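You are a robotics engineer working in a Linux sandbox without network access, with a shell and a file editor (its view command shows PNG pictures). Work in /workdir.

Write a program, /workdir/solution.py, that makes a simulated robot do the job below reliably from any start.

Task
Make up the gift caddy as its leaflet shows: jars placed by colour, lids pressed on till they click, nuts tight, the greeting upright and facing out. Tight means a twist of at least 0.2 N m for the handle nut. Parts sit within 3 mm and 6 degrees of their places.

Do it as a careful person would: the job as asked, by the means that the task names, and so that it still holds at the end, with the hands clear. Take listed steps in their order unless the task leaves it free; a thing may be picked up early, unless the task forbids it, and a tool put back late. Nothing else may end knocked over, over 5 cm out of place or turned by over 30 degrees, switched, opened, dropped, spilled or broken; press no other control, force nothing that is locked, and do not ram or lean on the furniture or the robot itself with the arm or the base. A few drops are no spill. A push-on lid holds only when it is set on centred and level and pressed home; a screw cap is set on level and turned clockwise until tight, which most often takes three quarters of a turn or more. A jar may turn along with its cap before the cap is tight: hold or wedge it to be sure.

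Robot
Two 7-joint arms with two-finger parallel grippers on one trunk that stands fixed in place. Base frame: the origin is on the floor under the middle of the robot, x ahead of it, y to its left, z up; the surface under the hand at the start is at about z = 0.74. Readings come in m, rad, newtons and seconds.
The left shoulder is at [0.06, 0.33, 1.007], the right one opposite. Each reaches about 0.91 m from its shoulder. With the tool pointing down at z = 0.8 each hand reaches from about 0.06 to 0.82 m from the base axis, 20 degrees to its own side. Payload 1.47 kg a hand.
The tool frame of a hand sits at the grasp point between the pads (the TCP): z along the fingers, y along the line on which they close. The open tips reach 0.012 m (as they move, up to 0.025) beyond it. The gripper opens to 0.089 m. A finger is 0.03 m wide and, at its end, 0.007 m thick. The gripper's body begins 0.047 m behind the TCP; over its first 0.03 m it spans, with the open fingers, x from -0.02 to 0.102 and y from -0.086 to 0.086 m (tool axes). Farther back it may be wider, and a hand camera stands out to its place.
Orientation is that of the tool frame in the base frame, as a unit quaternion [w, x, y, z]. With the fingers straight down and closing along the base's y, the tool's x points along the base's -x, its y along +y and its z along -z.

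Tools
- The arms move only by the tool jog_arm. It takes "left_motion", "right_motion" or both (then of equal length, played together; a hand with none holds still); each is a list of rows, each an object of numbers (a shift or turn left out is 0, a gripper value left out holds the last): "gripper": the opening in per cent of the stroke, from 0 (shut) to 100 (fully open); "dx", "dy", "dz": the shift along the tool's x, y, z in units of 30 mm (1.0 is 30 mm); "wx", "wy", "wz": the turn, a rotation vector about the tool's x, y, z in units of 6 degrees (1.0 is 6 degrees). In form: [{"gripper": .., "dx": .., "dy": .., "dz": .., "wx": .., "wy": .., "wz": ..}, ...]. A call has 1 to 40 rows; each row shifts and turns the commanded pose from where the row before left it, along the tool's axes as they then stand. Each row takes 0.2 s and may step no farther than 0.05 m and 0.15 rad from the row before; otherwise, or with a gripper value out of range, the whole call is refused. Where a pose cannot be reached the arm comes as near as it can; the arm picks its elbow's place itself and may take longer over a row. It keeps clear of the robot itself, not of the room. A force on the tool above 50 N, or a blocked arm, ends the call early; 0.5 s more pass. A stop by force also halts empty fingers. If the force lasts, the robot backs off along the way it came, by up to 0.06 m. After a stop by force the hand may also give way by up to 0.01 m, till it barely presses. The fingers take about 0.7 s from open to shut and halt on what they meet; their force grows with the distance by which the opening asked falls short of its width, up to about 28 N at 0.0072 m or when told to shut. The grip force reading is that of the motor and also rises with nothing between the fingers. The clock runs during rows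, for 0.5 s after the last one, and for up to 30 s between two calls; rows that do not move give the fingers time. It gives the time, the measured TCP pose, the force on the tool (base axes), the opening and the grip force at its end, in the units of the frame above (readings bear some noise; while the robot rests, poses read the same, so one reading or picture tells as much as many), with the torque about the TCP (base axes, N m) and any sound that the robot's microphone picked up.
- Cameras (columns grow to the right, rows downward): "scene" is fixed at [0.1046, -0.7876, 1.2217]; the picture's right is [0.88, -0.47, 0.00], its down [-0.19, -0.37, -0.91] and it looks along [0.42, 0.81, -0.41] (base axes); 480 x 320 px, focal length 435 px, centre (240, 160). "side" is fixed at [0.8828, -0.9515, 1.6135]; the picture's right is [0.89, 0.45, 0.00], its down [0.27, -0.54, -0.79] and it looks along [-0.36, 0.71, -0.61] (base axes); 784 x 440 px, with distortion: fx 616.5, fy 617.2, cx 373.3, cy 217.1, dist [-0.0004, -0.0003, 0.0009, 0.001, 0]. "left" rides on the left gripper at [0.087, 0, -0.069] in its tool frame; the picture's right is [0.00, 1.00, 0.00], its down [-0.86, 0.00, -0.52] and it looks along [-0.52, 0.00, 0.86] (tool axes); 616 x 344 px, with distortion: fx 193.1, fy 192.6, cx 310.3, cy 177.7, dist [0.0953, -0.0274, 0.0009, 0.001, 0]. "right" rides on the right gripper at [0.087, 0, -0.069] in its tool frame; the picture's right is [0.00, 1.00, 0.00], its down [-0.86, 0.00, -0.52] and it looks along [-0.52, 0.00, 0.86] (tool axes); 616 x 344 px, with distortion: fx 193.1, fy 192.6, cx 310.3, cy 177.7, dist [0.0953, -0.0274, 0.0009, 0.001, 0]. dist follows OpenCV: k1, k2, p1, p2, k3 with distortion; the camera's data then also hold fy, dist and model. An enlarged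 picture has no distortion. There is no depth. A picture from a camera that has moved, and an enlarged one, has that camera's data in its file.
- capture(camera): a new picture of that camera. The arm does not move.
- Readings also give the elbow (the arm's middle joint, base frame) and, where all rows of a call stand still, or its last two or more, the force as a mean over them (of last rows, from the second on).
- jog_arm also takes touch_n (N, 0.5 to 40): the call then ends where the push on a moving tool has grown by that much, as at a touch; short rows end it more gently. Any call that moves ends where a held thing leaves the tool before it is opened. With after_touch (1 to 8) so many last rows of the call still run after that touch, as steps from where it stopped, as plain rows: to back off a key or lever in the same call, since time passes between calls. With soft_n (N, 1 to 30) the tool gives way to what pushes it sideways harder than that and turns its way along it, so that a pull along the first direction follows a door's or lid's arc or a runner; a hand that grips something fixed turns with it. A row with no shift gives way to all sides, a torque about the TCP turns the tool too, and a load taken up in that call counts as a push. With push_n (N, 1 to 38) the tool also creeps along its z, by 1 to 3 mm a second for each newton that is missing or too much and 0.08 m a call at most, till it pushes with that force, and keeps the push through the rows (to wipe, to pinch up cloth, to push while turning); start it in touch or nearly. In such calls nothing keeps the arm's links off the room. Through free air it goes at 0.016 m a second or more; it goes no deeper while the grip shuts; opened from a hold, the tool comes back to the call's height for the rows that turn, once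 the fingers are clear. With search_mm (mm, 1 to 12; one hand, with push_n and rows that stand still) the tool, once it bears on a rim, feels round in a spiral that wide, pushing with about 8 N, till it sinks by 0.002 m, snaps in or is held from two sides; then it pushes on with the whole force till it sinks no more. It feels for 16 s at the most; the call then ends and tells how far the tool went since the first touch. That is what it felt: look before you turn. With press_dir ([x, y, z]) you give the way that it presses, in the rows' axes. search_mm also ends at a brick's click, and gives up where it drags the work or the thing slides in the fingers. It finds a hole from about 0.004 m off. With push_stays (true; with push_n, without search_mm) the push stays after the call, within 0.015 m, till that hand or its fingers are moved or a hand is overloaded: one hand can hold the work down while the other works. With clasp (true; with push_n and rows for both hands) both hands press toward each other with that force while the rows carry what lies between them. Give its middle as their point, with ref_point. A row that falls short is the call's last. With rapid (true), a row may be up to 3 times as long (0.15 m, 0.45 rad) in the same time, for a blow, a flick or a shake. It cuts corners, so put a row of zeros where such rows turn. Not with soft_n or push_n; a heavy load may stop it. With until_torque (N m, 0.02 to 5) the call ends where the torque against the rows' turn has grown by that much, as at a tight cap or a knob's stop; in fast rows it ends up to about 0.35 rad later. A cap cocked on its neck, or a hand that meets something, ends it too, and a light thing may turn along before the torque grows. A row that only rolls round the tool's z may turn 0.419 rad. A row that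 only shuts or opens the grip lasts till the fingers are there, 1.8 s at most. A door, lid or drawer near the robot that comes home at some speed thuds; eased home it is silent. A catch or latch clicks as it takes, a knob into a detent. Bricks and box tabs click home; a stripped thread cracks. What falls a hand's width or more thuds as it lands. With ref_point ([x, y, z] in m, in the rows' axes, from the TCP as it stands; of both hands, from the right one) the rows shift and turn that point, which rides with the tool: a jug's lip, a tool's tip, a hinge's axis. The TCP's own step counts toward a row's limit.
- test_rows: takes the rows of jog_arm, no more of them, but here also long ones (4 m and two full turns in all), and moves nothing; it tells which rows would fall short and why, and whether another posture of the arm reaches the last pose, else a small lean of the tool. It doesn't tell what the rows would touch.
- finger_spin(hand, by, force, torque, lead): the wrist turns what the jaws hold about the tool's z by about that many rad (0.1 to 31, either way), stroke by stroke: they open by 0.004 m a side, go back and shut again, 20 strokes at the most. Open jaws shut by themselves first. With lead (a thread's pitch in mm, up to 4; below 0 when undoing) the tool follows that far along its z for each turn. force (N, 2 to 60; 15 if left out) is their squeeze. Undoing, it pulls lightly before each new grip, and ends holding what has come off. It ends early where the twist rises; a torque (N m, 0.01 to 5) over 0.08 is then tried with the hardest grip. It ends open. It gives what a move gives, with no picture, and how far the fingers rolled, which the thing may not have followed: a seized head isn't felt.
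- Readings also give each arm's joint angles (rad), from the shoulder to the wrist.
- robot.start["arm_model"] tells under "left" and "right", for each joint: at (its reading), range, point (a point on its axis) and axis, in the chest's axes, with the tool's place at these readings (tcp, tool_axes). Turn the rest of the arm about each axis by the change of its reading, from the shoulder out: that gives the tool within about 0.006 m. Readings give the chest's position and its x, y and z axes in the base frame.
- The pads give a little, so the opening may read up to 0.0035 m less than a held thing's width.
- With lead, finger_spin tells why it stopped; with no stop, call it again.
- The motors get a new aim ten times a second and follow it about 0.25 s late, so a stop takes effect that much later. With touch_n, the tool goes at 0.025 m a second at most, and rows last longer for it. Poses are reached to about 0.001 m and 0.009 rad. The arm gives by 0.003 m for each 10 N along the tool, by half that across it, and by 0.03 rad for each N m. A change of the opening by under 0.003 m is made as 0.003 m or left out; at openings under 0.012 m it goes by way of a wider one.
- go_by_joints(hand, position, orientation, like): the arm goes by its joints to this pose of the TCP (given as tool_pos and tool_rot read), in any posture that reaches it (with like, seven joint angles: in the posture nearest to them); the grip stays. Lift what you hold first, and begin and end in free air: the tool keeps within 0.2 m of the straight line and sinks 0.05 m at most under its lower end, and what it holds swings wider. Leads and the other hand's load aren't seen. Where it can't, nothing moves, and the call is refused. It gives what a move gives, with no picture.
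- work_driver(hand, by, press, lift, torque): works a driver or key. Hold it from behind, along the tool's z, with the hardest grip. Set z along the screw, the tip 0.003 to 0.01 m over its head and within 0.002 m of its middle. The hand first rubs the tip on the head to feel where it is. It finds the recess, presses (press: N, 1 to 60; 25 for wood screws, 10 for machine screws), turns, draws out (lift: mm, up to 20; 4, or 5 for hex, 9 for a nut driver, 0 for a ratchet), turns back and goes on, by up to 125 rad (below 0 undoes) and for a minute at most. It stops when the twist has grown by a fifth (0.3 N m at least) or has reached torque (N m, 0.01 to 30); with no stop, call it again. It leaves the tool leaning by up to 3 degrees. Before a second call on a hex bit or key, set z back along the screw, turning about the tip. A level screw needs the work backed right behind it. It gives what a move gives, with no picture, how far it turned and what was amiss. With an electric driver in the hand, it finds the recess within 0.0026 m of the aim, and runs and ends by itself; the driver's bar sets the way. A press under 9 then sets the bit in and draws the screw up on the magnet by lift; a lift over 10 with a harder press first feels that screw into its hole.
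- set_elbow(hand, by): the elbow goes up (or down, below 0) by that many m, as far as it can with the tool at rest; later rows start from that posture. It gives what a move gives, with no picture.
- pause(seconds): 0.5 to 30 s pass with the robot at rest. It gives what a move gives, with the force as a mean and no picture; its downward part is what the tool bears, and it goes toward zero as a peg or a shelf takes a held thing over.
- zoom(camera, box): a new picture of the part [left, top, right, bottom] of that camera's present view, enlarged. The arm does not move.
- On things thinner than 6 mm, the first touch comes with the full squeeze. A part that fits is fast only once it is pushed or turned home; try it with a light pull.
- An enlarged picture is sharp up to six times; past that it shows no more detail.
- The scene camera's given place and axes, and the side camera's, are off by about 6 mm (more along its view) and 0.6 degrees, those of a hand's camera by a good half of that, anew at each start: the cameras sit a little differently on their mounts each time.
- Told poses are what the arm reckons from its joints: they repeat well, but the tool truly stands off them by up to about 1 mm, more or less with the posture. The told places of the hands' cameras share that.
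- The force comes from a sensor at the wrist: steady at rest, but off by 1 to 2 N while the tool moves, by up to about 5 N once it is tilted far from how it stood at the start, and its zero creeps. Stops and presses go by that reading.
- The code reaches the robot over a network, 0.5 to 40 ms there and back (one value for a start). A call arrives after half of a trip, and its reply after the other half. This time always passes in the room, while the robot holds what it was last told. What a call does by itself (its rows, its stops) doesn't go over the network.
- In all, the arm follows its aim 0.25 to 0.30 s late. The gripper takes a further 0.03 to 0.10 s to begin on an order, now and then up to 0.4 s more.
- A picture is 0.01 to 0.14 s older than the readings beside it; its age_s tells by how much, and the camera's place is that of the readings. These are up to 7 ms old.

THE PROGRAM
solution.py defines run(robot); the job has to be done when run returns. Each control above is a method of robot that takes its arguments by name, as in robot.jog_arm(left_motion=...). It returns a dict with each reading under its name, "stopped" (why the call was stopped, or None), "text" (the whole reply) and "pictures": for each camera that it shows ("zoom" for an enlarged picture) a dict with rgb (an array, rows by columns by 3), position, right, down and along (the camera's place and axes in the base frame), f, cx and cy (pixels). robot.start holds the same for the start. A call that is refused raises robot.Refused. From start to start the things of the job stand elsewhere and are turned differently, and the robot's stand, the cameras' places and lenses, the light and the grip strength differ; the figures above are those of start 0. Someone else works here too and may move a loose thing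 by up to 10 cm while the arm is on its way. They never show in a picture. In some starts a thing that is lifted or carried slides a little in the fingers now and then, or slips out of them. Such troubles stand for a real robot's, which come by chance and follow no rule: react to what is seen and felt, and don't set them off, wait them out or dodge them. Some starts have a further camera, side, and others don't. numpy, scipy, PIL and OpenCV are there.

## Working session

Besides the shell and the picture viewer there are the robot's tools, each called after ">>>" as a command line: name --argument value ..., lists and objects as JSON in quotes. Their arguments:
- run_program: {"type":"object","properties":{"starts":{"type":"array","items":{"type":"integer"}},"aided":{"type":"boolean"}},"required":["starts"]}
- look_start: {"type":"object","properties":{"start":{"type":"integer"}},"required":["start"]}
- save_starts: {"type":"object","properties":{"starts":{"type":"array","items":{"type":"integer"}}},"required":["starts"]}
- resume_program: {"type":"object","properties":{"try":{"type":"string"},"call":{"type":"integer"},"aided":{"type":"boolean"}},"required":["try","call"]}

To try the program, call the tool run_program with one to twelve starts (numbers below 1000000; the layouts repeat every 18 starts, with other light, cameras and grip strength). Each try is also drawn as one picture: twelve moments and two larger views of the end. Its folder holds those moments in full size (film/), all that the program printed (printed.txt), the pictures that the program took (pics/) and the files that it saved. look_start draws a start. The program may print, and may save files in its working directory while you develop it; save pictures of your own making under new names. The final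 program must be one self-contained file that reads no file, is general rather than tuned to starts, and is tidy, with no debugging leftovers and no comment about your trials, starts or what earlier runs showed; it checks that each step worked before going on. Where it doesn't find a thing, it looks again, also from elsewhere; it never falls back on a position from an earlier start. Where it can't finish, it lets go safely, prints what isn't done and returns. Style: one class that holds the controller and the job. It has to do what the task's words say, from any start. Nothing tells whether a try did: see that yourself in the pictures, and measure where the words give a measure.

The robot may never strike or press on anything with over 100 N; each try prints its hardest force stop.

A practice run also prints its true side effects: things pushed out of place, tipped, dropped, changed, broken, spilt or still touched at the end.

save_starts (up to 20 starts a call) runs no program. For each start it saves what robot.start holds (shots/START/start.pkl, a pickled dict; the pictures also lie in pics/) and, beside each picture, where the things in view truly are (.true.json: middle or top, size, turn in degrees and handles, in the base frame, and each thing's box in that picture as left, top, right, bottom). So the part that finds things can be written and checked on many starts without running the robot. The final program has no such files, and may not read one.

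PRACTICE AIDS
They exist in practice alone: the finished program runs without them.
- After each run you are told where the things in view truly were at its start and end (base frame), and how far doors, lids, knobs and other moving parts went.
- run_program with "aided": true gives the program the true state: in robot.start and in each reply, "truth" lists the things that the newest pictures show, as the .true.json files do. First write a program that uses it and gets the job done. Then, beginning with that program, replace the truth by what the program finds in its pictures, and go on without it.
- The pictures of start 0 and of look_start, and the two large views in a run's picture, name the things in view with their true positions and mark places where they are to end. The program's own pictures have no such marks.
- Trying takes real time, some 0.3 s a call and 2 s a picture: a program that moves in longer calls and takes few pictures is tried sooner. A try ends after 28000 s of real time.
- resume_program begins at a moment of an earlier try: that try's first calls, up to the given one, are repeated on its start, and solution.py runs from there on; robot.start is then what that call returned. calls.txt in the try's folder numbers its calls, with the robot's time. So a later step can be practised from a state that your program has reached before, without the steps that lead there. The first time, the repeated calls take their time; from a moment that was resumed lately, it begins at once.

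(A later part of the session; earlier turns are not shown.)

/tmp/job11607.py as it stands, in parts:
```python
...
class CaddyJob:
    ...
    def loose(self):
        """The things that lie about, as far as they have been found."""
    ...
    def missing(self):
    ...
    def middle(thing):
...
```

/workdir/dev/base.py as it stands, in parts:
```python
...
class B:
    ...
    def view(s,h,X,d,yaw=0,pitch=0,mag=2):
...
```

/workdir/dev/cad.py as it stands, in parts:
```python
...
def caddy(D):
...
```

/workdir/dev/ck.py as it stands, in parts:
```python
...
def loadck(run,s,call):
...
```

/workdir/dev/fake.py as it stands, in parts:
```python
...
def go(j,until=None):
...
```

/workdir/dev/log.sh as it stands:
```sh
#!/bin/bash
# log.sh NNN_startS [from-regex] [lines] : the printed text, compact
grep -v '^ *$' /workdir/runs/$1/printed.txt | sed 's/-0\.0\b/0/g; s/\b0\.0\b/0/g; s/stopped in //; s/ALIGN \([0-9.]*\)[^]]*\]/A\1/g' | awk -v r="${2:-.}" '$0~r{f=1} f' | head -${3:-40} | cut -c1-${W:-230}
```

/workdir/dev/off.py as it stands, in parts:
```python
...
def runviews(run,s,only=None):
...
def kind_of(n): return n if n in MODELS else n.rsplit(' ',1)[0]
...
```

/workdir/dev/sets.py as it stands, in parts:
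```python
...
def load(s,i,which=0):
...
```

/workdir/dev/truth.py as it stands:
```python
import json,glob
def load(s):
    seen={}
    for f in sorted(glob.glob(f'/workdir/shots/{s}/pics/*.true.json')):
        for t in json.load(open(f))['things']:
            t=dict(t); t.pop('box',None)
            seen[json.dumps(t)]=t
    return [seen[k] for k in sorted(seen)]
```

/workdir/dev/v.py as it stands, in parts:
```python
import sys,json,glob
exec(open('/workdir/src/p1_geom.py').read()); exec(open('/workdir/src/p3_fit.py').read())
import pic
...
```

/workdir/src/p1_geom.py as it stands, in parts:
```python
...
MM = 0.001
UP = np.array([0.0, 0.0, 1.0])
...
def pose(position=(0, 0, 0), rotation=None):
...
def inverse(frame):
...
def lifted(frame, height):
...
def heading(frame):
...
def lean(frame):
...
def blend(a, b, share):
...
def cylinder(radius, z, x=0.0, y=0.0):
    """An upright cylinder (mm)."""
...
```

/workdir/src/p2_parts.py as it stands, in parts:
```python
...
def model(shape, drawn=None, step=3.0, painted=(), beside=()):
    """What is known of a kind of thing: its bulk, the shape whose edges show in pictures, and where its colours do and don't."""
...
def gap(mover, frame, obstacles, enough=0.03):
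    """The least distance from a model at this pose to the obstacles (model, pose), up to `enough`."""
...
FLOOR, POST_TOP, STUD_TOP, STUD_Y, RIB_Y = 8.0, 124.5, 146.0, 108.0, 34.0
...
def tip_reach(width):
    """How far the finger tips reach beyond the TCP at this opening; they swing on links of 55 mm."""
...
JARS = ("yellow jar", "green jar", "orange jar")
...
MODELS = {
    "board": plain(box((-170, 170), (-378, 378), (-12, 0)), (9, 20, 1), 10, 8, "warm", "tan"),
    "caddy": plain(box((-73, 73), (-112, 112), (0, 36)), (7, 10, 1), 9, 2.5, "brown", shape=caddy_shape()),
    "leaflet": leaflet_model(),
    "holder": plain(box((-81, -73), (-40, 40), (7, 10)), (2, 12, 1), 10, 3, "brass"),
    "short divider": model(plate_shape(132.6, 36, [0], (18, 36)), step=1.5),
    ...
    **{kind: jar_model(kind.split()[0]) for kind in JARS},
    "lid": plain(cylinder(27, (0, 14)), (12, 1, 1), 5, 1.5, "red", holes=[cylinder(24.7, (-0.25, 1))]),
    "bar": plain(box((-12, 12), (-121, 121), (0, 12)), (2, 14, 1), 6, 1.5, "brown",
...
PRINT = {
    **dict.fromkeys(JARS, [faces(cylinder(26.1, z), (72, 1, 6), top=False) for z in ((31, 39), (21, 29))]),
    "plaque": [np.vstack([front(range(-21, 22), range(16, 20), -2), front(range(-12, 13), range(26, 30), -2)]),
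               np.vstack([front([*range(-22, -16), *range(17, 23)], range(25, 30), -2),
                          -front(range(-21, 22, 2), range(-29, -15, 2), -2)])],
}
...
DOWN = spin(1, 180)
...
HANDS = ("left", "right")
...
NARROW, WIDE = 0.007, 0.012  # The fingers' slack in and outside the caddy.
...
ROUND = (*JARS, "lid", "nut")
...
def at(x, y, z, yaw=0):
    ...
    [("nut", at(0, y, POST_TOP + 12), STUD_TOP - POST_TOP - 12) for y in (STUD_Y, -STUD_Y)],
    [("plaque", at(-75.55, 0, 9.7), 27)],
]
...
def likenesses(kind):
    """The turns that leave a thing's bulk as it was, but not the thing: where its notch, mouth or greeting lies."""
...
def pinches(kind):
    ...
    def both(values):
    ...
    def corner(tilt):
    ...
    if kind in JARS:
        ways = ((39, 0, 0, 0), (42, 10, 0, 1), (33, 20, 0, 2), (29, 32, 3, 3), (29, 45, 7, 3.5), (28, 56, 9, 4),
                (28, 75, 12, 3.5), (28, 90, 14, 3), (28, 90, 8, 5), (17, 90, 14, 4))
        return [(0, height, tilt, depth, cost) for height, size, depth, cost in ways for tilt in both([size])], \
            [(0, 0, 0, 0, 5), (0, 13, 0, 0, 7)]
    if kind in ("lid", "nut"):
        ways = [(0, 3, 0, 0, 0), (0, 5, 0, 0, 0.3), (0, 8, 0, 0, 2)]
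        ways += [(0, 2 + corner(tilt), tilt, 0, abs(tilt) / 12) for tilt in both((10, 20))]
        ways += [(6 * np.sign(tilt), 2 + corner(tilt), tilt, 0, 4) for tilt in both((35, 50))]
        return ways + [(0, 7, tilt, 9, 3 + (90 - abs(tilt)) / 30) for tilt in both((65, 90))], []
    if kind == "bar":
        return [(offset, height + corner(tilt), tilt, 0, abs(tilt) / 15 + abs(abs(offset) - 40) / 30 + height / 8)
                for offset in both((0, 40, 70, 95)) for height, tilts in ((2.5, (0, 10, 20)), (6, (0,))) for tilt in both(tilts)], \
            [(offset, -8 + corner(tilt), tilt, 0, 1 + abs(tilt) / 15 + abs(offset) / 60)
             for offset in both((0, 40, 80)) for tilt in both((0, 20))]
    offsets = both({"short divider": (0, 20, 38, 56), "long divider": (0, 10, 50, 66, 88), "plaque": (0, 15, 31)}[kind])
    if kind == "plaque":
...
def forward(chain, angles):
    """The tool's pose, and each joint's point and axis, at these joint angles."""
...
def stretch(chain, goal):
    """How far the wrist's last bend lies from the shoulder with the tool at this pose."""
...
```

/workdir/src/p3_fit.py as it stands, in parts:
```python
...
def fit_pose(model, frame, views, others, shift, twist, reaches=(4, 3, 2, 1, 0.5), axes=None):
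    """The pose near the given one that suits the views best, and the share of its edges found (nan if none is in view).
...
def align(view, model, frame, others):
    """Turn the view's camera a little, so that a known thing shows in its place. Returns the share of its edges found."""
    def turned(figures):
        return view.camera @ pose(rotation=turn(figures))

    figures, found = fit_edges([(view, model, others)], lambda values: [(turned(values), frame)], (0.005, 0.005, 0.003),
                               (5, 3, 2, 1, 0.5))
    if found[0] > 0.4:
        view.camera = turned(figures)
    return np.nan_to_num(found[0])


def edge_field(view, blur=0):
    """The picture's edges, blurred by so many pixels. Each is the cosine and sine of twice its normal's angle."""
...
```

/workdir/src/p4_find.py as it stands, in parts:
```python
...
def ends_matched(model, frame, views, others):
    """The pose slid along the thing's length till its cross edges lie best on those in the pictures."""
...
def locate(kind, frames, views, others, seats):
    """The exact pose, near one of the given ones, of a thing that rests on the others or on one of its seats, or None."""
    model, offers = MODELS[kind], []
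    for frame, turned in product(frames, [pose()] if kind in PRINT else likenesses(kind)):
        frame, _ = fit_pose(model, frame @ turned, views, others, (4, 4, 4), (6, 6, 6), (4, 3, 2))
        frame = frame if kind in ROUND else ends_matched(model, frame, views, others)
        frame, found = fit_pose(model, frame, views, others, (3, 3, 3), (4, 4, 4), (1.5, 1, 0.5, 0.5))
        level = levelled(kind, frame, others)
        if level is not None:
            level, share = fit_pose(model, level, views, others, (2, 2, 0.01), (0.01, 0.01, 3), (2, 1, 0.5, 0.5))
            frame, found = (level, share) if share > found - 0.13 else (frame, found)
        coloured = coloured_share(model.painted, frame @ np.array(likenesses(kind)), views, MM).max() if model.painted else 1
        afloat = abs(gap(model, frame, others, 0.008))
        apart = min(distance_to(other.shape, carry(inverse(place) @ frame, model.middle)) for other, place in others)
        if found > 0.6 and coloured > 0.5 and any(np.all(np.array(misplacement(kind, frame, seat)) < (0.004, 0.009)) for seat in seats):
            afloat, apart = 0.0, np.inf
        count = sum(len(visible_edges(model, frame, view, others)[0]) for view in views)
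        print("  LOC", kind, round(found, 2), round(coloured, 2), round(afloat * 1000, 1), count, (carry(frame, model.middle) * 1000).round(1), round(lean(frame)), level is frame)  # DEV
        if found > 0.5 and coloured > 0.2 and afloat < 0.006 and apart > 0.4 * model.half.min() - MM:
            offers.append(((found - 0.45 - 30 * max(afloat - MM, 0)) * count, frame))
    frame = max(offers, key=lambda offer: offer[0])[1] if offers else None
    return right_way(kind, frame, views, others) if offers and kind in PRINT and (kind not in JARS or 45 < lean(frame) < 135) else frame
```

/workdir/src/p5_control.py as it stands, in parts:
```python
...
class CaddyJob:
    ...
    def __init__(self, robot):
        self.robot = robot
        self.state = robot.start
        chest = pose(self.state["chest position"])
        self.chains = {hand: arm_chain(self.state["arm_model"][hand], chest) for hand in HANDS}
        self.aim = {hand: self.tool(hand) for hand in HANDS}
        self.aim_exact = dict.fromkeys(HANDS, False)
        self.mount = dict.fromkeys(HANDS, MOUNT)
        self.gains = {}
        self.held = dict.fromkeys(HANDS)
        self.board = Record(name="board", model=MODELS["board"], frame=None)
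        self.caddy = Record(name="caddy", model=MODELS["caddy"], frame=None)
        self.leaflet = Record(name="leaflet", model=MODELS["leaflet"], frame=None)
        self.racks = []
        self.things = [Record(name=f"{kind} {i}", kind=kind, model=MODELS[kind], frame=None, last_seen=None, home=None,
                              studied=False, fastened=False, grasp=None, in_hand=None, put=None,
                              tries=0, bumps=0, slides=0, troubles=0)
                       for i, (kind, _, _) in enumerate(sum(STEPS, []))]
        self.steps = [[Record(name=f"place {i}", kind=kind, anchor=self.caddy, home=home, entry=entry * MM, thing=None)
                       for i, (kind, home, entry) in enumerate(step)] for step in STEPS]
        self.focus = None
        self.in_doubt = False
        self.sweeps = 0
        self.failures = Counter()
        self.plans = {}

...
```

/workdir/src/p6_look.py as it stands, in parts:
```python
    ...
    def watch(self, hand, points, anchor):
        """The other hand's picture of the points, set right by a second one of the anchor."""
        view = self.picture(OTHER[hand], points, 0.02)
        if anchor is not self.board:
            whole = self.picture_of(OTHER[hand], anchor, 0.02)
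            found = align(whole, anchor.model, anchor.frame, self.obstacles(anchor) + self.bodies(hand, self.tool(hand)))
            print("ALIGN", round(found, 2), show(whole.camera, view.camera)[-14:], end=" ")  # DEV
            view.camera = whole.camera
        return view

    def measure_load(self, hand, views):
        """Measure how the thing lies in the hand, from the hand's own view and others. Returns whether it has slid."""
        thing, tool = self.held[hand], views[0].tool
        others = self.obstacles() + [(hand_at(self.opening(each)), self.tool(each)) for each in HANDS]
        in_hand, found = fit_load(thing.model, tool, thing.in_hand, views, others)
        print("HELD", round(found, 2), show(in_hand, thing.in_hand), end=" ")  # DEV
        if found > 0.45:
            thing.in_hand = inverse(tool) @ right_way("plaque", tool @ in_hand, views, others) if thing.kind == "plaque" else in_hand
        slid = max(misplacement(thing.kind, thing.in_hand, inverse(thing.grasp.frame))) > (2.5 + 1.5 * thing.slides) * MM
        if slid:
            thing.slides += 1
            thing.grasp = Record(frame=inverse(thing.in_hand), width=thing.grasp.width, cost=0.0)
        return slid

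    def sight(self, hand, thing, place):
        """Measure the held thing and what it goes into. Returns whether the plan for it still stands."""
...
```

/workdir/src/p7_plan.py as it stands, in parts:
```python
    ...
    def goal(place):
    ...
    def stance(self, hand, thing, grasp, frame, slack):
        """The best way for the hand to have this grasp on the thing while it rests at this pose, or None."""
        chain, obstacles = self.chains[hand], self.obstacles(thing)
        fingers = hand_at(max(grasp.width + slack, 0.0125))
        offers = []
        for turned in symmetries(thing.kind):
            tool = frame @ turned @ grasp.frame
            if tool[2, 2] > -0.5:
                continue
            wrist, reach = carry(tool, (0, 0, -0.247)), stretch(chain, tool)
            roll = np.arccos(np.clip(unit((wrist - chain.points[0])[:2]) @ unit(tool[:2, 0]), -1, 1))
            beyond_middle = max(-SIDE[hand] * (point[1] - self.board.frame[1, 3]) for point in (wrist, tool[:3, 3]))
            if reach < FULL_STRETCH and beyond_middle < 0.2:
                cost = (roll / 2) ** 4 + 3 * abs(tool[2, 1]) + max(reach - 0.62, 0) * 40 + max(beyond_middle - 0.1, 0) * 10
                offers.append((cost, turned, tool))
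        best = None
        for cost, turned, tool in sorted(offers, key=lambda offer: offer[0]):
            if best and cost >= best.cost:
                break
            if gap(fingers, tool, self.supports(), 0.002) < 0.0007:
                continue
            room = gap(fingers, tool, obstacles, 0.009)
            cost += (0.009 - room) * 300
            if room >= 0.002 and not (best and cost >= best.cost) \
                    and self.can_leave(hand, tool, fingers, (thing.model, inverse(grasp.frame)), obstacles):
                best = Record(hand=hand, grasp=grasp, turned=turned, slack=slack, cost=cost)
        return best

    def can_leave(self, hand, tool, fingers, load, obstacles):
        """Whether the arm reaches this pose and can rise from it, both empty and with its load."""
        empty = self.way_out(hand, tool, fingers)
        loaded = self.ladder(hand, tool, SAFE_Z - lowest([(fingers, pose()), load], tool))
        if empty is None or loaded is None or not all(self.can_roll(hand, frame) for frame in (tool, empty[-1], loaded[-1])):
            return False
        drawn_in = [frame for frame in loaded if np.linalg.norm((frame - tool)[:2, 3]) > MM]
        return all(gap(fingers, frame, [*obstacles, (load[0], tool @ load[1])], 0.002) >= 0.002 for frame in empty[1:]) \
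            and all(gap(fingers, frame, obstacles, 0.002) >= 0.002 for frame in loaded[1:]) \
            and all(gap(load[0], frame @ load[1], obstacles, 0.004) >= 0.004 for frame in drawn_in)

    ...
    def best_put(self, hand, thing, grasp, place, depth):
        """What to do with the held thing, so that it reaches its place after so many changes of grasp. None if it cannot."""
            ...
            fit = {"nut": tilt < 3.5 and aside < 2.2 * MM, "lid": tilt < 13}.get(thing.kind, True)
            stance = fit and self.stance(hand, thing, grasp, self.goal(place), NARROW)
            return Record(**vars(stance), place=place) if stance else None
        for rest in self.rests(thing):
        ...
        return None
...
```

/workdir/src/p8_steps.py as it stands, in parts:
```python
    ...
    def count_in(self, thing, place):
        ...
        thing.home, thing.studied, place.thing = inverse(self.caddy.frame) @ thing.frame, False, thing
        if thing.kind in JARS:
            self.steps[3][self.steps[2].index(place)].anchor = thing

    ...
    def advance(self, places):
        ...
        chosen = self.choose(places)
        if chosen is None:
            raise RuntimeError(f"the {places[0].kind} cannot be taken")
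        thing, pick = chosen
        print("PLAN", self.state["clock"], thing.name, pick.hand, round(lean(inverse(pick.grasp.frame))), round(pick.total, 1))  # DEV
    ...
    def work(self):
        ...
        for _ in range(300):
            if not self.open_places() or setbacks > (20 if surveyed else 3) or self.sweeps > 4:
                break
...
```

```bash
cd /workdir; for s in 10 13 20 7; do echo "== $s"; W=250 dev/log.sh 034_start$s 'PLAN.* long' 16 | awk '/DONE/{print; exit} /LOWER|PLAN|CONFIRM long/{print}' | sed 's/\[[0-9]*\] //g'; done; echo == 22;  W=250 dev/log.sh 034_start22 'PLAN.* plaque' 16 | awk '/DONE/{print; exit} /LOWER|PLAN|CONFIRM pl/{print}' | sed 's/\[[0-9]*\] //g'
```

```text
== 10
CK 121 PLAN 219.6 long divider 2 right 167 1.3
CONFIRM long divider 2 1.0 [0.5 -0.2 0 0 0 -0.1]
CONFIRM long divider 2 1.0 [0.3 0.4 0 0 0 0]
== 13
CK 121 PLAN 222.7 long divider 2 right 167 1.3
CONFIRM long divider 2 1.0 [0.9 1.1 0 0 0 0]
CONFIRM long divider 2 0.99 [0.2 -0.1 0 0 0 -0.1]
TRACK 0.87 [-0.5 0 0.3 0 0 0] A0.78 HELD 0.96 [-2.2 0.4 -1.0 -0.3 -0.3 0.1] TRACK 0.91 [0.4 0.4 0.1 0 0 0] A0.74 HELD 0.96 [0.7 0.2 0.2 -0.1 -0.2 -0.1] ARRIVE [0.2 0.6 -0.1 -0.1 0.1 -0.1] LOWER row 11  [0.7 0.6
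TRACK 0.9 [0.3 0.7 -0.1 0 0 0] A0.72 HELD 0.97 [1.8 0.1 -0.1 -0.1 0.3 0] ARRIVE [0.1 0.4 -0.1 0.1 0.1 0] LOWER row 21  [0.2 0.8 0.2 -0.4 -0.1 -0.1] [-0.7, 0.4, 1.0]
TRACK 0.85 [-0.6 -0.3 -0.2 0 0 -0.1] A0.76 CONFIRM long divider 2 0.99 [-0.5 -0.2 0.3 -0.3 -0.4 -0.1]
CK 157 DONE long divider 2 [0.9 1. ] [0.3 0.7 0.4 -0.3 -0.4 0]
== 20
CK 131 PLAN 225.9 long divider 2 right 167 1.1
CONFIRM long divider 2 1.0 [0.4 0.5 0 0 0 -0.1]
CONFIRM long divider 2 1.0 [0.2 0.3 0 0 0 0]
TRACK 0.86 [-0.3 -0.1 0 0 0 0] A0.81 HELD 0.96 [-1.2 0.4 -0.9 -0.1 0 0.1] TRACK 0.92 [-0.1 0.7 0.3 0 0 0] A0.85 HELD 0.95 [0.5 0.2 0.1 -0.3 -0.1 -0.1] ARRIVE [-0.3 -0.1 -0.7 -0.1 0.1 0] LOWER row 10  [0 0.2 25.
TRACK 0.88 [-0.1 -0.5 -0.2 0 0 0] A0.82 HELD 0.96 [-1.6 0.2 0 -0.1 0.1 0] TRACK 0.92 [0.2 0.5 0.5 0 0 0] A0.81 HELD 0.93 [0.3 0 0.1 0 -0.1 0] ARRIVE [0.2 0.1 0.1 0.2 0 0.2] LOWER row 10  [0.3 0.4 26.6 0.2 0 0.2
TRACK 0.89 [-0.2 0.2 0 0 0 0] A0.84 HELD 0.91 [0.3 0 0 0 0.2 0] ARRIVE [0 0.7 0.8 0 0.3 -0.1] LOWER row 10  [0.4 1.5 27.0 0.2 -0.1 0.1] [0.1, -0.2, 0.3]
TRACK 0.91 [0.1 0.1 -0.1 0 0 0] A0.81 HELD 0.95 [0.1 0 0 0 0.5 0] ARRIVE [0.2 0.4 0.3 0.2 0.1 -0.2] LOWER row 21  [0.3 0.3 0.6 -0.1 0.1 -0.2] [0, 0, 0.2]
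TRACK 0.85 [-0.4 -0.5 -0.1 0 0 -0.1] A0.8 CONFIRM long divider 2 1.0 [-0.6 1.1 0.5 -0.2 0 -0.1]
CK 190 DONE long divider 2 [1.1 1.1] [0 0.9 0.7 -0.3 0 0]
== 7
CK 119 PLAN 218.4 long divider 2 right 167 1.3
CONFIRM long divider 2 1.0 [-0.1 0.6 0 0 0 -0.1]
CONFIRM long divider 2 1.0 [0.3 0.2 0 0 0 0.1]
TRACK 0.9 [-0.1 0.4 0.2 0 0 0] A0.85 HELD 0.97 [-0.1 0 0.5 0 0.1 0] ARRIVE [0.1 0.7 0.5 0.2 0 0] LOWER row 11  [0.3 0.2 25.6 0.1 0.1 0] [0.1, -0.3, -0.5]
TRACK 0.9 [-0.2 0 -0.1 0 0 0] A0.87 HELD 0.97 [0.3 0 -0.2 0 0.4 0] ARRIVE [0.4 0.3 0 -0.2 0 0.1] LOWER row 11  [0 0.2 24.6 -0.1 -0.2 0.1] [-0.4, -0.6, -0.7]
TRACK 0.9 [0 -0.4 0.3 0 0 0] A0.88 HELD 0.98 [0.6 0 -0.8 0.1 0 0] TRACK 0.93 [-0.2 0.6 -0.1 0 0 0] A0.88 HELD 0.96 [-0.2 0 0.6 -0.1 0 0] ARRIVE [0.3 -0.6 -0.6 0 0 0.1] LOWER row 21  [0.6 -0.4 -0.8 0 0 0] [-0.5,
TRACK 0.87 [0.1 -0.6 -0.1 0 0 0.1] A0.85 CONFIRM long divider 2 0.98 [-0.1 1.8 0.1 -0.1 -0.1 0.1]
CK 179 DONE long divider 2 [1.1 0.4] [0.5 0.9 0.2 -0.1 -0.1 0]
== 22
CK 940 PLAN 1818.0 plaque 18 right 168 2.8
CONFIRM plaque 18 0.92 [0.1 -0.1 0 0 0 -0.1]
CONFIRM plaque 18 0.92 [-0.4 -0.1 0 0 0 0.1]
TRACK 0.74 [0.2 -0.2 0 0 0 0.1] A0.79 HELD 0.73 [0 -0.2 0.1 0.2 0.3 0] READ [0.1 0.  0.  0. ] ARRIVE [-0.1 -0.1 0.6 0.2 0 -0.1] LOWER row 10  [0.4 0.5 18.7 0.2 0 -0.1] [-0.5, 1.1, -0.6]
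TRACK 0.69 [-0.4 0.5 0 0 0 -0.2] A0.75 HELD 0.87 [0 -0.2 -0.4 0.2 -0.1 0.1] READ [0.1 0.  0.  0. ] ARRIVE [0.7 0.5 0.7 0.1 -0.1 -0.2] ARRIVE [0 0.3 0.3 0 -0.1 0] LOWER row 9 ( [1.2 1.0 20.0 0 -0.1 0] [-0.5, 0.9, 0]
TRACK 0.72 [0.5 -0.3 -0.3 0 0 0.2] A0.79 HELD 0.65 [-0.2 -0.4 0.1 0.1 -0.1 0] READ [0.1 0.  0.  0. ] ARRIVE [0.1 0.6 -0.4 0 0.1 0] LOWER row 18  [0.2 0.3 -1.8 0 0.1 0] [-0.7, 1.1, -0.3]
TRACK 0.88 [0.2 -0.6 0.1 0 0 0.2] CONFIRM plaque 18 0.98 [-0.2 -0.1 0 0 0 0]
TRACK 0.88 [-0.1 -0.1 -0.1 0 0 0] CONFIRM plaque 18 0.98 [0 0 0 0 0 0]
```

```bash
cd /workdir
python3 - <<'E'
import re
def sub(f,a,b,n=1):
    s=open(f).read(); assert s.count(a)>=1,(f,a); assert n==0 or s.count(a)==n,(f,a,s.count(a)); open(f,'w').write(s.replace(a,b))
sub('src/p2_parts.py','[("plaque", at(-75.55, 0, 9.7), 27)],','[("plaque", at(-75.55, 0, FLOOR), 28.5)],')
sub('src/p7_plan.py','''            stance = fit and self.stance(hand, thing, grasp, self.goal(place), NARROW)
''','''            drop = 3 * MM if thing.kind == "plaque" else 0
            stance = fit and self.stance(hand, thing, grasp, lifted(self.goal(place), drop), NARROW)
''')
sub('src/p7_plan.py','if room >= 0.002 and not','if room >= self.margin and not')
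sub('src/p7_plan.py','tool @ load[1])], 0.002) >= 0.002 for','tool @ load[1])], 0.002) >= self.margin for')
sub('src/p7_plan.py','obstacles, 0.002) >= 0.002 for frame in loaded[1:])','obstacles, 0.002) >= self.margin for frame in loaded[1:])')
sub('src/p5_control.py','''        self.sweeps = 0
''','''        self.margin = 2 * MM
        self.sweeps = 0
''')
sub('src/p8_steps.py','''        if chosen is None:
            raise''','''        if chosen is None:
            self.margin /= 3
            raise''')
sub('src/p8_steps.py','''        if thing.kind in JARS:
            self.steps[3]''','''        self.margin = 2 * MM
        if thing.kind in JARS:
            self.steps[3]''')
sub('src/p8_steps.py','or self.sweeps > 4:','or self.sweeps > 4 or self.margin < 0.03 * MM:')
sub('src/p3_fit.py','''    return np.nan_to_num(found[0])


def edge_field''','''    return found[0]


def edge_field''')
sub('src/p6_look.py','''            view.camera = whole.camera
''','''            if found < 0.48 and anchor is self.caddy:
                raise RuntimeError("the caddy is not where it was")
            view.camera = whole.camera
''')
sub('src/p4_find.py','''        afloat = abs(gap(model, frame, others, 0.008))
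''','''        afloat = min(abs(gap(body, frame, others, 0.008)) for body in bulks)
''')
sub('src/p4_find.py','''    model, offers = MODELS[kind], []
    for frame, turned in product(frames, [pose()] if kind in PRINT else likenesses(kind)):
        frame, _ = fit_pose(model, frame @ turned, views, others, (4, 4, 4), (6, 6, 6), (4, 3, 2))
        frame = frame if kind in ROUND else ends_matched(model, frame, views, others)
''','''    model, offers = MODELS[kind], []
    bulks = [model, Record(**{**vars(model), "shape": []})] if kind == "lid" else [model]  # A lid is hollow.
    rough = [fit_pose(model, frame @ turned, views, others, (4, 4, 4), (6, 6, 6), (4, 3, 2))[0]
             for frame, turned in product(frames, [pose()] if kind in PRINT else likenesses(kind))]
    slid = [(frame, ends_matched(model, frame, views, others)) for frame in rough if kind not in ROUND]
    for frame in rough + [after for before, after in slid if np.abs(after - before).max() > 1.5 * MM]:
''')
sub('src/p6_look.py','''        if slid:
            thing.slides += 1
            thing.grasp = Record(frame=inverse(thing.in_hand), width=thing.grasp.width, cost=0.0)
''','''        if slid:
            thing.slides += 1
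            thing.grasp = Record(frame=inverse(thing.in_hand), width=thing.grasp.width, cost=0.0)
        elif thing.bumps % 2 == 0:
            thing.in_hand = blend(thing.in_hand, inverse(thing.grasp.frame), 0.5)
''')
E
cat dev/lids.py
```

```text
from off import *
import off; off.print=lambda *a,**k:None
run,s=sys.argv[1],int(sys.argv[2])
for grp in sys.argv[3:]:
    idx=[int(x) for x in grp.split(',')]; V=runviews(run,s,set(idx)); V=[V[i] for i in idx]; v=V[0]
    w=v.world; items={n:(MODELS[kind_of(n)],f) for n,f in w.items() if f is not None and n not in('board','leaflet') and not(v.held and v.held[0]==n)}
    if v.held: items['h']=(MODELS[kind_of(v.held[0])],v.tool@v.held[1])
    c,fd=fit_pose(MODELS['caddy'],w['caddy'],V,[x for n,x in items.items() if n!='caddy'],(3,3,.5),(.05,.05,1),(4,3,2,1,.5,.3))
    out=[]
    for n,(m,f) in items.items():
        p=carry(inverse(w['caddy']),f[:3,3])
        if n.startswith('lid') and abs(p[2]-.058)<.006 and abs(p[1])<.1:
            g,fl=fit_pose(m,f,V,[x for k,x in items.items() if k!=n],(3,3,.01),(.01,.01,.01),(4,3,2,1,.5,.3)); q=carry(inverse(c),g[:3,3])*1e3
            out.append((round(p[1]/.068),np.sign(p[0]),f'{q[0]-np.sign(p[0])*34.3:4.1f},{q[1]-round(p[1]/.068)*68:4.1f}' if fl>.6 else '    -    '))
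    print(grp,round(fd,2),(c[:2,3]*1e3).round(1),round(heading(c),1),' | '.join(o[2] for o in sorted(out)))
```

```bash
cd /workdir; python3 - <<'E'
def sub(f,a,b,n=1):
    s=open(f).read(); assert s.count(a)==n,(f,a,s.count(a)); open(f,'w').write(s.replace(a,b))
sub('src/p6_look.py','        elif thing.bumps % 2 == 0:\n','        else:\n')
E
cat > dev/lidfit.py <<'E'
from off import *
import re
def lidm(rt,ch,r=27,hole=24.7):
    body=[cylinder(r,(0,14-ch)),cylinder(rt,(14-ch,14))] if ch else [cylinder(r,(0,14))]
    return model([cylinder(27,(0,14))],body+[cylinder(hole,(-.25,1))],1.5)
M={'now':lidm(27,0),'26.5':lidm(27,0,26.5),'c1':lidm(26,1),'c1.5':lidm(25.5,1.5),'c.8':lidm(26.2,.8),'c1b':lidm(25.8,1,26.8)}
res={k:[] for k in M}; sh={k:[] for k in M}
for d in sorted(glob.glob('/workdir/runs/034_*')):
    s=int(d.split('start')[-1]); ev=[(int(a),n,float(f)) for a,n,f in re.findall(r'^(?:CK \d+ )?\[(\d+)\] CONFIRM (lid \d+) ([\d.]+)',open(d+'/printed.txt').read(),re.M)]
    ev=[e for e in ev if e[2]<.62 or e[0]%4==0]
    V=runviews('034',s,{e[0] for e in ev})
    for i,n,f in ev:
        v=V[i]; others=[(MODELS[kind_of(k)],fr) for k,fr in v.world.items() if fr is not None and k not in(n,'board')]
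        for k,m in M.items():
            fr,fd=fit_pose(m,v.world[n],[v],others,(4,4,.01),(.01,.01,.01),(4,3,2,1,.5,.3)); res[k].append(fd); sh[k].append(np.linalg.norm((fr-v.world[n])[:2,3])*1e3)
        if f<.56: print(s,i,n,f,[round(res[k][-1],2) for k in M],[round(sh[k][-1],1) for k in M])
for k in M: print(k,np.percentile(res[k],[0,10,25,50,90]).round(2),np.percentile(sh[k],[50,90]).round(2))
E
python3 dev/lidfit.py | sed 's/np.float64//g; s/[()]//g'
```

```text
1 145 lid 9 0.46 [0.46, 0.69, 1.0, 0.56, 0.87, 0.69] [0.6, 0.6, 1.0, 0.5, 1.0, 0.9]
1 156 lid 9 0.47 [0.47, 0.76, 1.0, 0.56, 0.87, 0.7] [0.6, 0.7, 0.9, 0.4, 0.8, 0.8]
1 167 lid 9 0.5 [0.5, 0.77, 0.99, 0.54, 0.87, 0.7] [0.4, 0.8, 1.1, 0.6, 1.1, 0.9]
10 171 lid 10 0.06 [0.06, 0.05, 0.05, 0.04, 0.04, 0.03] [0.3, 0.8, 0.7, 0.6, 0.4, 0.9]
10 186 lid 10 0.47 [0.47, 0.64, 0.94, 0.47, 0.84, 0.48] [0.9, 0.4, 0.6, 1.1, 0.0, 0.7]
10 294 lid 9 0.5 [0.5, 0.77, 0.85, 0.79, 0.68, 0.92] [0.8, 0.9, 0.4, 0.3, 0.4, 0.2]
14 221 lid 11 0.55 [0.55, 0.61, 0.97, 0.5, 0.74, 0.5] [1.1, 0.5, 0.4, 1.3, 0.3, 0.9]
17 238 lid 14 0.55 [0.55, 0.77, 0.57, 0.53, 0.57, 0.62] [0.9, 0.9, 1.5, 2.0, 1.4, 1.7]
3 167 lid 11 0.41 [0.41, 0.61, 0.98, 0.45, 0.81, 0.5] [0.5, 0.3, 1.0, 0.9, 0.4, 0.5]
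3 178 lid 11 0.41 [0.41, 0.55, 0.99, 0.44, 0.89, 0.47] [1.2, 0.8, 0.3, 1.6, 0.1, 1.2]
3 209 lid 13 0.42 [0.42, 0.6, 0.97, 0.45, 0.84, 0.49] [1.2, 0.7, 0.2, 1.6, 0.1, 1.2]
3 220 lid 13 0.44 [0.44, 0.59, 0.95, 0.44, 0.77, 0.5] [0.7, 0.4, 0.7, 1.2, 0.5, 0.8]
3 231 lid 13 0.44 [0.44, 0.63, 0.96, 0.46, 0.85, 0.48] [0.9, 0.4, 0.5, 1.4, 0.3, 0.9]
now [0.06 0.45 0.58 0.81 0.9 ] [0.44 1.01]
26.5 [0.05 0.54 0.59 0.62 0.73] [0.59 0.93]
c1 [0.05 0.61 0.74 0.89 0.98] [0.39 0.99]
c1.5 [0.04 0.42 0.44 0.46 0.58] [0.44 1.4 ]
c.8 [0.04 0.57 0.68 0.79 0.86] [0.31 0.95]
c1b [0.03 0.46 0.5  0.56 0.69] [0.53 1.14]
```

```bash
cd /workdir; python3 - <<'E'
def sub(f,a,b,n=1):
    s=open(f).read(); assert s.count(a)==n,(f,a,s.count(a)); open(f,'w').write(s.replace(a,b))
sub('src/p2_parts.py','''5, 1.5, "red", holes=[cylinder(24.7, (-0.25, 1))]),''','''5, 1.5, "red", shape=[cylinder(27, (0, 13)), cylinder(26, (13, 14))],
                 holes=[cylinder(24.7, (-0.25, 1))]),''')
E
W=260 dev/log.sh 034_start7 'PLAN.* nut' 60 | grep -v 'LOC\|SPIN' | head -40
```

```text
CK 673 PLAN 1115.6 nut 17 right 180 1.6
[259] CONFIRM nut 17 0.76 [0.5 0.2 0 0 0 0]
[260] CONFIRM nut 17 0.8 [-0.3 0.1 0 0 0 0]
GRIP right nut 17 27.7 [-0.1 0.3 -0.3 -0.1 0.1 -0.1]
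CK 682 LEG 1136.2 right place
[261] [262] TRACK 0.85 [-0.8 0.1 0.2 0 0 -0.3] [263] [264] A0.82 HELD 0.73 [-0.5 -0.1 0.2 0 1.6 0] ARRIVE [0 0.5 -0.2 -0.2 0.1 0.1] LOWER row 10  [-0.1 0.1 5.5 -0.2 0.1 0.1] [-0.3, -0.6, -0.3]
CK 765 DONE nut 17 [0.9 0.1] [0.8 -0.2 0.1 0 0 -0.3]
CK 765 PLAN 1355.6 nut 16 right 180 0.9
[269] CONFIRM nut 16 0.84 [0 0.2 0 0 0 0]
[270] CONFIRM nut 16 0.72 [0.3 0.3 0 0 0 0]
GRIP right nut 16 27.7 [-0.3 -0.1 -0.1 0.1 -0.1 -0.1]
CK 773 LEG 1373.1 right place
Setback: the nut slipped out
[271] [272] [273] [274] [275] [276] CONFIRM plaque 18 0.93 [-0.3 1.1 0 0 0 0.2]
FOUND nut 16 (array([ 529., -236.,  759.]), 0)
STUDY nut 16 [-0.3 -0.1 0 0 0 -0.1]
CK 801 PLAN 1431.6 nut 16 right 180 1.1
[281] CONFIRM nut 16 0.75 [0.2 -0.3 0 0 0 0]
[282] CONFIRM nut 16 0.8 [0 -0.2 0 0 0 0]
GRIP right nut 16 27.1 [0.6 -0.2 -1.4 0.2 0 -0.1]
CK 810 LEG 1455.0 right place
SOUND 811 thud
Setback: the nut slipped out
[283] [284] [285] [286] [287] [288] TRACK 0.89 [0.8 0.3 -0.4 0 0 -0.1] CONFIRM plaque 18 0.96 [-0.1 -0.3 0 0 0 -0.3]
FOUND nut 16 (array([ 490., -146.,  759.]), 180)
STUDY nut 16 [-0.6 -0.2 -0.2 0 0 0]
CK 842 PLAN 1518.4 nut 16 right 35 10.1
[293] CONFIRM nut 16 0.67 [0.6 0.3 0 0 0 0]
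[294] CONFIRM nut 16 0.84 [0.9 -0.8 0 0 0 0]
GRIP right nut 16 0 [0.3 -0.1 0.8 0 0.1 0.1]
Setback: the fingers missed the nut
[295] [296] [297] [298] [299] [300] TRACK 0.9 [-0.1 -0.1 0 0 0 0] CONFIRM nut 16 0.89 [-2.6 1.0 0 0 0 0]
CONFIRM plaque 18 0.96 [0 -0.1 0 0 0 0]
CK 869 PLAN 1576.5 nut 16 right 35 11.2
[301] CONFIRM nut 16 0.82 [0.1 0 0 0 0 0]
[302] CONFIRM nut 16 0.84 [0.9 -0.3 0 0 0 0]
GRIP right nut 16 0 [0.9 0.4 1.1 -0.2 -0.1 0.1]
```

```bash
cd /workdir; python3 - <<'E'
def sub(f,a,b,n=1):
    s=open(f).read(); assert s.count(a)==n,(f,a,s.count(a)); open(f,'w').write(s.replace(a,b))
sub('src/p2_parts.py','[(6 * np.sign(tilt), 2 + corner(tilt), tilt, 0, 4) for tilt in both((35, 50))]','[(-0.8 * corner(90 - tilt) * np.sign(tilt), 2 + corner(tilt), tilt, 0, 4) for tilt in both((35, 50))]')
E
cat dev/fake.py; cat dev/drop.py | head -70
```

```text
from plan import *
import traceback, builtins
class Refused(Exception): pass
def ik_near(chain,goal,q):
    q=q.copy()
    for _ in range(30):
        tool,points,axes=forward(chain,q)
        miss=np.r_[goal[:3,3]-tool[:3,3],0.3*cv2.Rodrigues(goal[:3,:3]@tool[:3,:3].T)[0].ravel()]
        if np.linalg.norm(miss)<2e-4: return q
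        S=np.vstack([np.cross(axes,tool[:3,3]-points).T,0.3*axes.T]); S[:,2]=0
        q=q+S.T@np.linalg.solve(S@S.T+1e-4*np.eye(6),miss)
    return None
class Fake:
    Refused=Refused
    def __init__(s,start):
        s.start=start; s.st={k:v for k,v in start.items() if k!='pictures'}; s.st['stopped']=None; s.width={}; s.notes=[]; s.n=0
    def attach(s,j): s.j=j; s.aim={h:j.tool(h) for h in HANDS}
    def put(s,h):
        a=s.aim[h]; x,y,z,w=Rotation.from_matrix(a[:3,:3]).as_quat()
        s.st[h+'_tool_pos']=a[:3,3].tolist(); s.st[h+'_tool_rot']=[w,x,y,z]
    def note(s,t):
        fr=[f.name for f in traceback.extract_stack() if 'job' in f.filename][2:]
        t=t+' @'+'>'.join(fr[:4])
        if not s.notes or s.notes[-1].split('@')[1]!=t.split('@')[1]: s.notes.append(t); j=s.j; j.out+=f' <{t}>'
    def jog_arm(s,**k):
        s.st=dict(s.st); s.n+=1; j=s.j
        for h in HANDS:
            for row in k.get(h+'_motion',[]):
                v=np.array([row.get(a,0) for a in('dx','dy','dz','wx','wy','wz')])*([.03]*3+[np.radians(6)]*3)
                if np.linalg.norm(v[:3])>.05 or np.linalg.norm(v[3:])>.15: raise Refused(f'row too long {v}')
                s.aim[h]=s.aim[h]@nudge(v); s.st['clock']+=max(.2,np.linalg.norm(v[:3])/.025 if 'touch_n' in k else 0)
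                if 'gripper' in row: s.st[h+'_opening']=max(row['gripper']/100*STROKE,s.width.get(h,0) if row['gripper']==0 else 0); s.st['clock']+=.6
                if not v.any(): continue
                q=ik_near(j.chains[h],s.aim[h],np.array(s.st[h+'_joint angles']))
                if q is None or (q<j.chains[h].limits[:,0]).any() or (q>j.chains[h].limits[:,1]).any(): s.note(f'{h} IK {q if q is None else q.round(2)}')
                if q is not None: s.st[h+'_joint angles']=q.tolist()
                if j.board.frame is not None and s.check:
                    ob=j.obstacles()+j.bodies(OTHER[h],s.aim[OTHER[h]])[:1]
                    g=[gap(b,f,ob,0.002) for b,f in j.bodies(h,s.aim[h])]
                    if min(g)<(-.001 if "touch_n" in k else .0005) and not s.quiet: s.note(f'{h} gap {np.round(np.array(g)*1e3,1)}')
            s.put(h)
        s.st['clock']+=.5
        return s.st
    def go_by_joints(s,hand,position,orientation,like):
        s.st=dict(s.st); s.st[hand+'_joint angles']=like; s.st['clock']+=1; s.n+=1; return s.st
    check=True; quiet=False
class FakeJob(CaddyJob):
    def survey(s,a): pass
    def picture(s,hand,points=None,border=0): return Record(tool=s.tool(hand),hand=hand)
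    def confirm(s,*a,**k): return True
    def track(s,*a,**k): return True
    def watch(s,*a,**k): return None
    def picture_of(s,hand,thing,border=0): return Record(tool=s.tool(hand),hand=hand)
    def measure_load(s,*a,**k): return False
    def study(s,thing):
        m=s.middle(thing); v=s.look_round(s.free_hand(m), m, thing.model.half.max(), 0.24, (0.05, 0.35, 0.65, 0.95)); s.out+=f' S{len(v)}'
        if thing.kind=='plaque': s.out+=f'+{len(s.look_at_face(thing, -1) or s.look_at_face(thing, 1))}'
        thing.studied=True
    def grip(s,hand,thing,grasp):
        s.robot.width[hand]=grasp.width; CaddyJob.grip(s,hand,thing,grasp); s.robot.width[hand]=0
        s.out+=f" {hand[0]}{round(180-lean(s.aim[hand])) or ''}"
    def lower(s,hand,goal,entry):
        s.robot.quiet=True; s.jog(hand,s.through(hand,[goal]),touch_n=4); s.robot.quiet=False; return True
    def press(s,hand,lid): pass
    def tighten(s,hand,nut): pass
    def inspect(s,places):
        for p in places: p.thing.studied=True
    def hand_over(s,*a): s.out+='>H'; return CaddyJob.hand_over(s,*a)
    def deliver(s,hand,thing,put):
        if put.place not in s.open_places(): s.out+='>rest'
        return CaddyJob.deliver(s,hand,thing,put)
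    def recover(s): raise
def fakejob(s):
    b=job(s); r=Fake(b.robot.start); j=FakeJob(r); r.attach(j); j.out=''
    j.board.frame,j.caddy.frame,j.leaflet.frame,j.racks=b.board.frame,b.caddy.frame,b.leaflet.frame,b.racks
    for t,u in zip(j.things,b.things): t.frame=u.frame; t.studied=t.kind!='plaque'
    return j
def quiet(*a,**k): pass
import off; off.print=quiet; off.checkpoint=quiet
def go(j,until=None):
    last=None; t0=time.time()
    try:
        while j.open_places() and not (until and until(j)):
            p=j.open_places()
            if p[0].kind[-3:]!=last: last=p[0].kind[-3:]; j.out+=' | '+last
            j.advance(p)
            if time.time()-t0>400: j.out+=' SLOW'; break
    except RuntimeError as e:
        j.out+=f' FAIL {e} @'+'>'.join(f.name for f in traceback.extract_tb(e.__traceback__)[1:] if 'job' in f.filename)
    return j.out+f" clock {j.state['clock']:.0f} cpu {time.time()-t0:.0f}"
if __name__=='__main__':
    for s in map(int,sys.argv[1:]):
        j=fakejob(s)
        for h in HANDS: j.park(h)
        print(s,go(j),flush=True)


# ---- dev: drop things and take pictures of them
SETS = []
def drop_work(j):
    j.survey()
    rng = np.random.default_rng(int(abs(j.robot.start['pictures']['left']['f']) * 1000))
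    filled = rng.random() < 0.6
    kinds = ['short divider', 'long divider', 'short divider', 'plaque', 'lid', 'nut', 'green jar', 'bar']
    if filled:
        try:
            while sum(t.home is not None for t in j.things) < 6: j.advance(j.open_places())
        except RuntimeError as e: print('SETBACK', e); j.free_hands()
        kinds = ['lid', 'jar', 'nut', 'lid', 'plaque', 'jar', 'bar', 'nut']
    for kind in kinds:
        try:
            j.plans = {}
            offers = [(s.cost + g.cost, t, s) for t in j.things if t.kind.endswith(kind) and t.home is None and t.frame is not None
                      for g in grasps(t.kind)[:6] for h in HANDS for s in [j.stance(h, t, g, t.frame, WIDE)] if s]
            if not offers: continue
            _, thing, pick = min(offers, key=lambda o: o[0]); hand = pick.hand; pick.put = Record(place=None)
            mid = carry(thing.frame, thing.model.middle)
            share = rng.choice([rng.uniform(0.1, 0.6), rng.uniform(0.75, 1.0)], p=[.6, .4])
            xy = mid + share * (j.caddy.frame[:3, 3] - mid) + np.r_[rng.uniform(-.01, .04), rng.uniform(-.03, .03), 0]
            thing.last_seen = mid
            j.fetch(thing, pick)
            tool = pose((xy - mid) * (1, 1, 0) + mid) @ spin(2, rng.uniform(-30, 30)) @ spin(0, rng.uniform(-12, 12)) @ spin(1, rng.uniform(-12, 12)) @ pose(-mid) @ j.aim[hand]
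            points = np.vstack([carry(f, b.hull) for b, f in j.bodies(hand, tool)])
            j.travel(hand, lifted(tool, skyline(j.obstacles())(points) + rng.uniform(0.0, 0.03)))
            thing.last_seen = carry(j.tool(hand) @ thing.in_hand, thing.model.middle)
            j.held[hand] = thing.frame = None
            j.set_grip(hand, thing.grasp.width + 0.02)
        except RuntimeError as e:
            print('TROUBLE', kind, e)
            if j.held[hand]: j.held[hand] = None; j.set_grip(hand, thing.grasp.width + 0.02)
            thing.frame = None
        try:
            j.rise(hand); j.set_grip(hand, STROKE)
            target = np.r_[thing.last_seen[:2], BOARD_TOP + 0.01]; hand = j.nearer_hand(target)
            frames = j.viewpoints(hand, target, 0.27, 0); top = j.viewpoints(hand, target, 0.3, 28)
            chosen = [frames[round(s * (len(frames) - 1))] for s in (0, .25, .5, .75, 1)]; chosen.insert(3, top[len(top) // 2])
            j.make_way(hand); first = len(VIEWS) + 1
            for frame in chosen[::-1] if j.joints(hand)[6] > 0 else chosen:
                j.travel(hand, frame)
                j.picture(hand, target + rim(cylinder(150, (0, 30)), 0))
                j.picture(hand, target + rim(cylinder(80, (0, 30)), 0))
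            SETS.append(dict(name=thing.name, target=target, first=first, last=len(VIEWS), truth=j.state.get('truth')))
            pickle.dump(SETS, open('sets.pkl', 'wb'))
        except (RuntimeError, IndexError) as e: print('LOOK', e)
CaddyJob.work = drop_work
```

```bash
cd /workdir; cat > dev/t.py <<'E'
from ck import *
for run,s,c in (('034',7,842),('034',10,None),('034',2,None)):
    if c is None:
        c=sorted(int(f.split('_')[-1][:-4]) for f in glob.glob(f'/workdir/runs/{run}_start{s}/ck_*.pkl'))[-1]
    j=loadck(run,s,c); j.margin=.002
    print(s,c,[(t.name,(j.middle(t)*1e3).round(),round(lean(t.frame))) for t in j.loose()],[t.name for t in j.missing()])
    if not j.missing(): print(go(j),flush=True)
E
python3 dev/t.py; W=200 dev/log.sh 034_start2 'PLAN.* lid' 200 | grep -v 'TRACK\|PRESS\|GRIP\|CONFIRM' | head -30
```

```text
7 842 [('nut 16', array([ 489., -146.,  759.]), 180), ('plaque 18', array([ 464., -180.,  774.]), 0)] []
 | nut l>H r64>rest S4 l | que S4+1 r <right gap [2.  0.2] @insert>travel>move>jog> S4+1 clock 1791 cpu 12
10 1309 [('plaque 18', array([ 466., -178.,  774.]), 0)] []
 | que r <right gap [2.  0.4] @insert>travel>move>jog> S4+1 clock 2615 cpu 2
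2 549 [('lid 9', array([453., 284., 759.]), 0), ('lid 10', array([368., 283., 759.]), 0), ('lid 11', array([454., 386., 759.]), 0), ('lid 12', array([368., 368., 759.]), 0), ('lid 13', array([454., 497., 759.]), 0), ('lid 14', array([340., 490., 760.]), 34), ('bar 15', array([340., 103., 758.]), 0), ('nut 16', array([ 316., -176.,  752.]), 32), ('nut 17', array([359., -93., 759.]), 0), ('plaque 18', array([415., -81., 774.]), 0)] []
 | lid S4 l l l l l l34 | bar S4 r | nut S4 r r21>rest S4 l | que S4+1 r <right gap [2.  0.4] @insert>travel>move>jog> S4+1 clock 1510 cpu 11
```

```bash
cd /workdir; cat > dev/t.py <<'E'
from ck import *
run,s='034',17
cs=sorted(int(f.split('_')[-1][:-4]) for f in glob.glob(f'/workdir/runs/{run}_start{s}/ck_*.pkl'))
for c in (cs[0],cs[-1]):
    j=loadck(run,s,c); j.margin=.002
    print(c,(j.caddy.frame[:3,3]*1e3).round(),round(heading(j.caddy.frame)),'board',(j.board.frame[:3,3]*1e3).round(),round(heading(j.board.frame)),[(t.name,(j.middle(t)*1e3).round(),round(lean(t.frame))) for t in j.loose()][-3:])
    for p in j.steps[5]:
        g=j.goal(p); 
        for h in HANDS:
            print(h,(g[:3,3]*1e3).round(),[round(stretch(j.chains[h],pose(g[:3,3]+UP*(.005+tip_reach(.0276)+z))@DOWN),3) for z in (0,.022,.04)])
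ch=j.chains['left']; print(ch.limits, ch.points)
for e in (0.9,.68,.6,.5,.4,.3,.2,0):
    t=forward(ch,[0,.5,0,e,0,1.5,0])[0]; print(e,round(stretch(ch,t),4))
E
python3 dev/t.py
```

```text
66 [648. 113. 752.] 91 board [644. 120. 752.] 0 [('nut 16', array([ 506., -147.,  759.]), 0), ('nut 17', array([ 508., -269.,  753.]), 35), ('plaque 18', array([565., -79., 774.]), 0)]
left [540. 111. 888.] [np.float64(0.478), np.float64(0.486), np.float64(0.493)]
right [540. 111. 888.] [np.float64(0.597), np.float64(0.604), np.float64(0.609)]
left [756. 114. 889.] [np.float64(0.672), np.float64(0.677), np.float64(0.682)]
right [756. 114. 889.] [np.float64(0.766), np.float64(0.771), np.float64(0.775)]
1240 [660. 110. 752.] 92 board [644. 120. 752.] 0 [('nut 17', array([ 526., -211.,  759.]), 0), ('plaque 18', array([594., -83., 772.]), 7)]
left [552. 106. 888.] [np.float64(0.491), np.float64(0.498), np.float64(0.505)]
right [552. 106. 888.] [np.float64(0.603), np.float64(0.609), np.float64(0.614)]
left [768. 114. 888.] [np.float64(0.683), np.float64(0.688), np.float64(0.693)]
right [768. 114. 888.] [np.float64(0.776), np.float64(0.781), np.float64(0.785)]
[[-3.05433  3.05433]
 [-2.02458  2.05949]
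 [-3.05433  3.05433]
 [-0.05236  3.15905]
 [-3.05433  3.05433]
 [-1.65806  3.10669]
 [-3.05433  3.05433]] [[ 0.0601      0.33        1.007     ]
 [ 0.0601      0.33        1.007     ]
 [ 0.0601378   0.32995297  1.30002501]
 [ 0.11257619  0.33002565  1.30001873]
 [ 0.03508138  0.32997188  1.64250441]
 [ 0.03508138  0.32997188  1.64250441]
 [-0.0409072   0.32998597  1.73950949]]
0.9 0.6288
0.68 0.6426
0.6 0.6456
0.5 0.648
0.4 0.6488
0.3 0.648
0.2 0.6456
0 0.636
```

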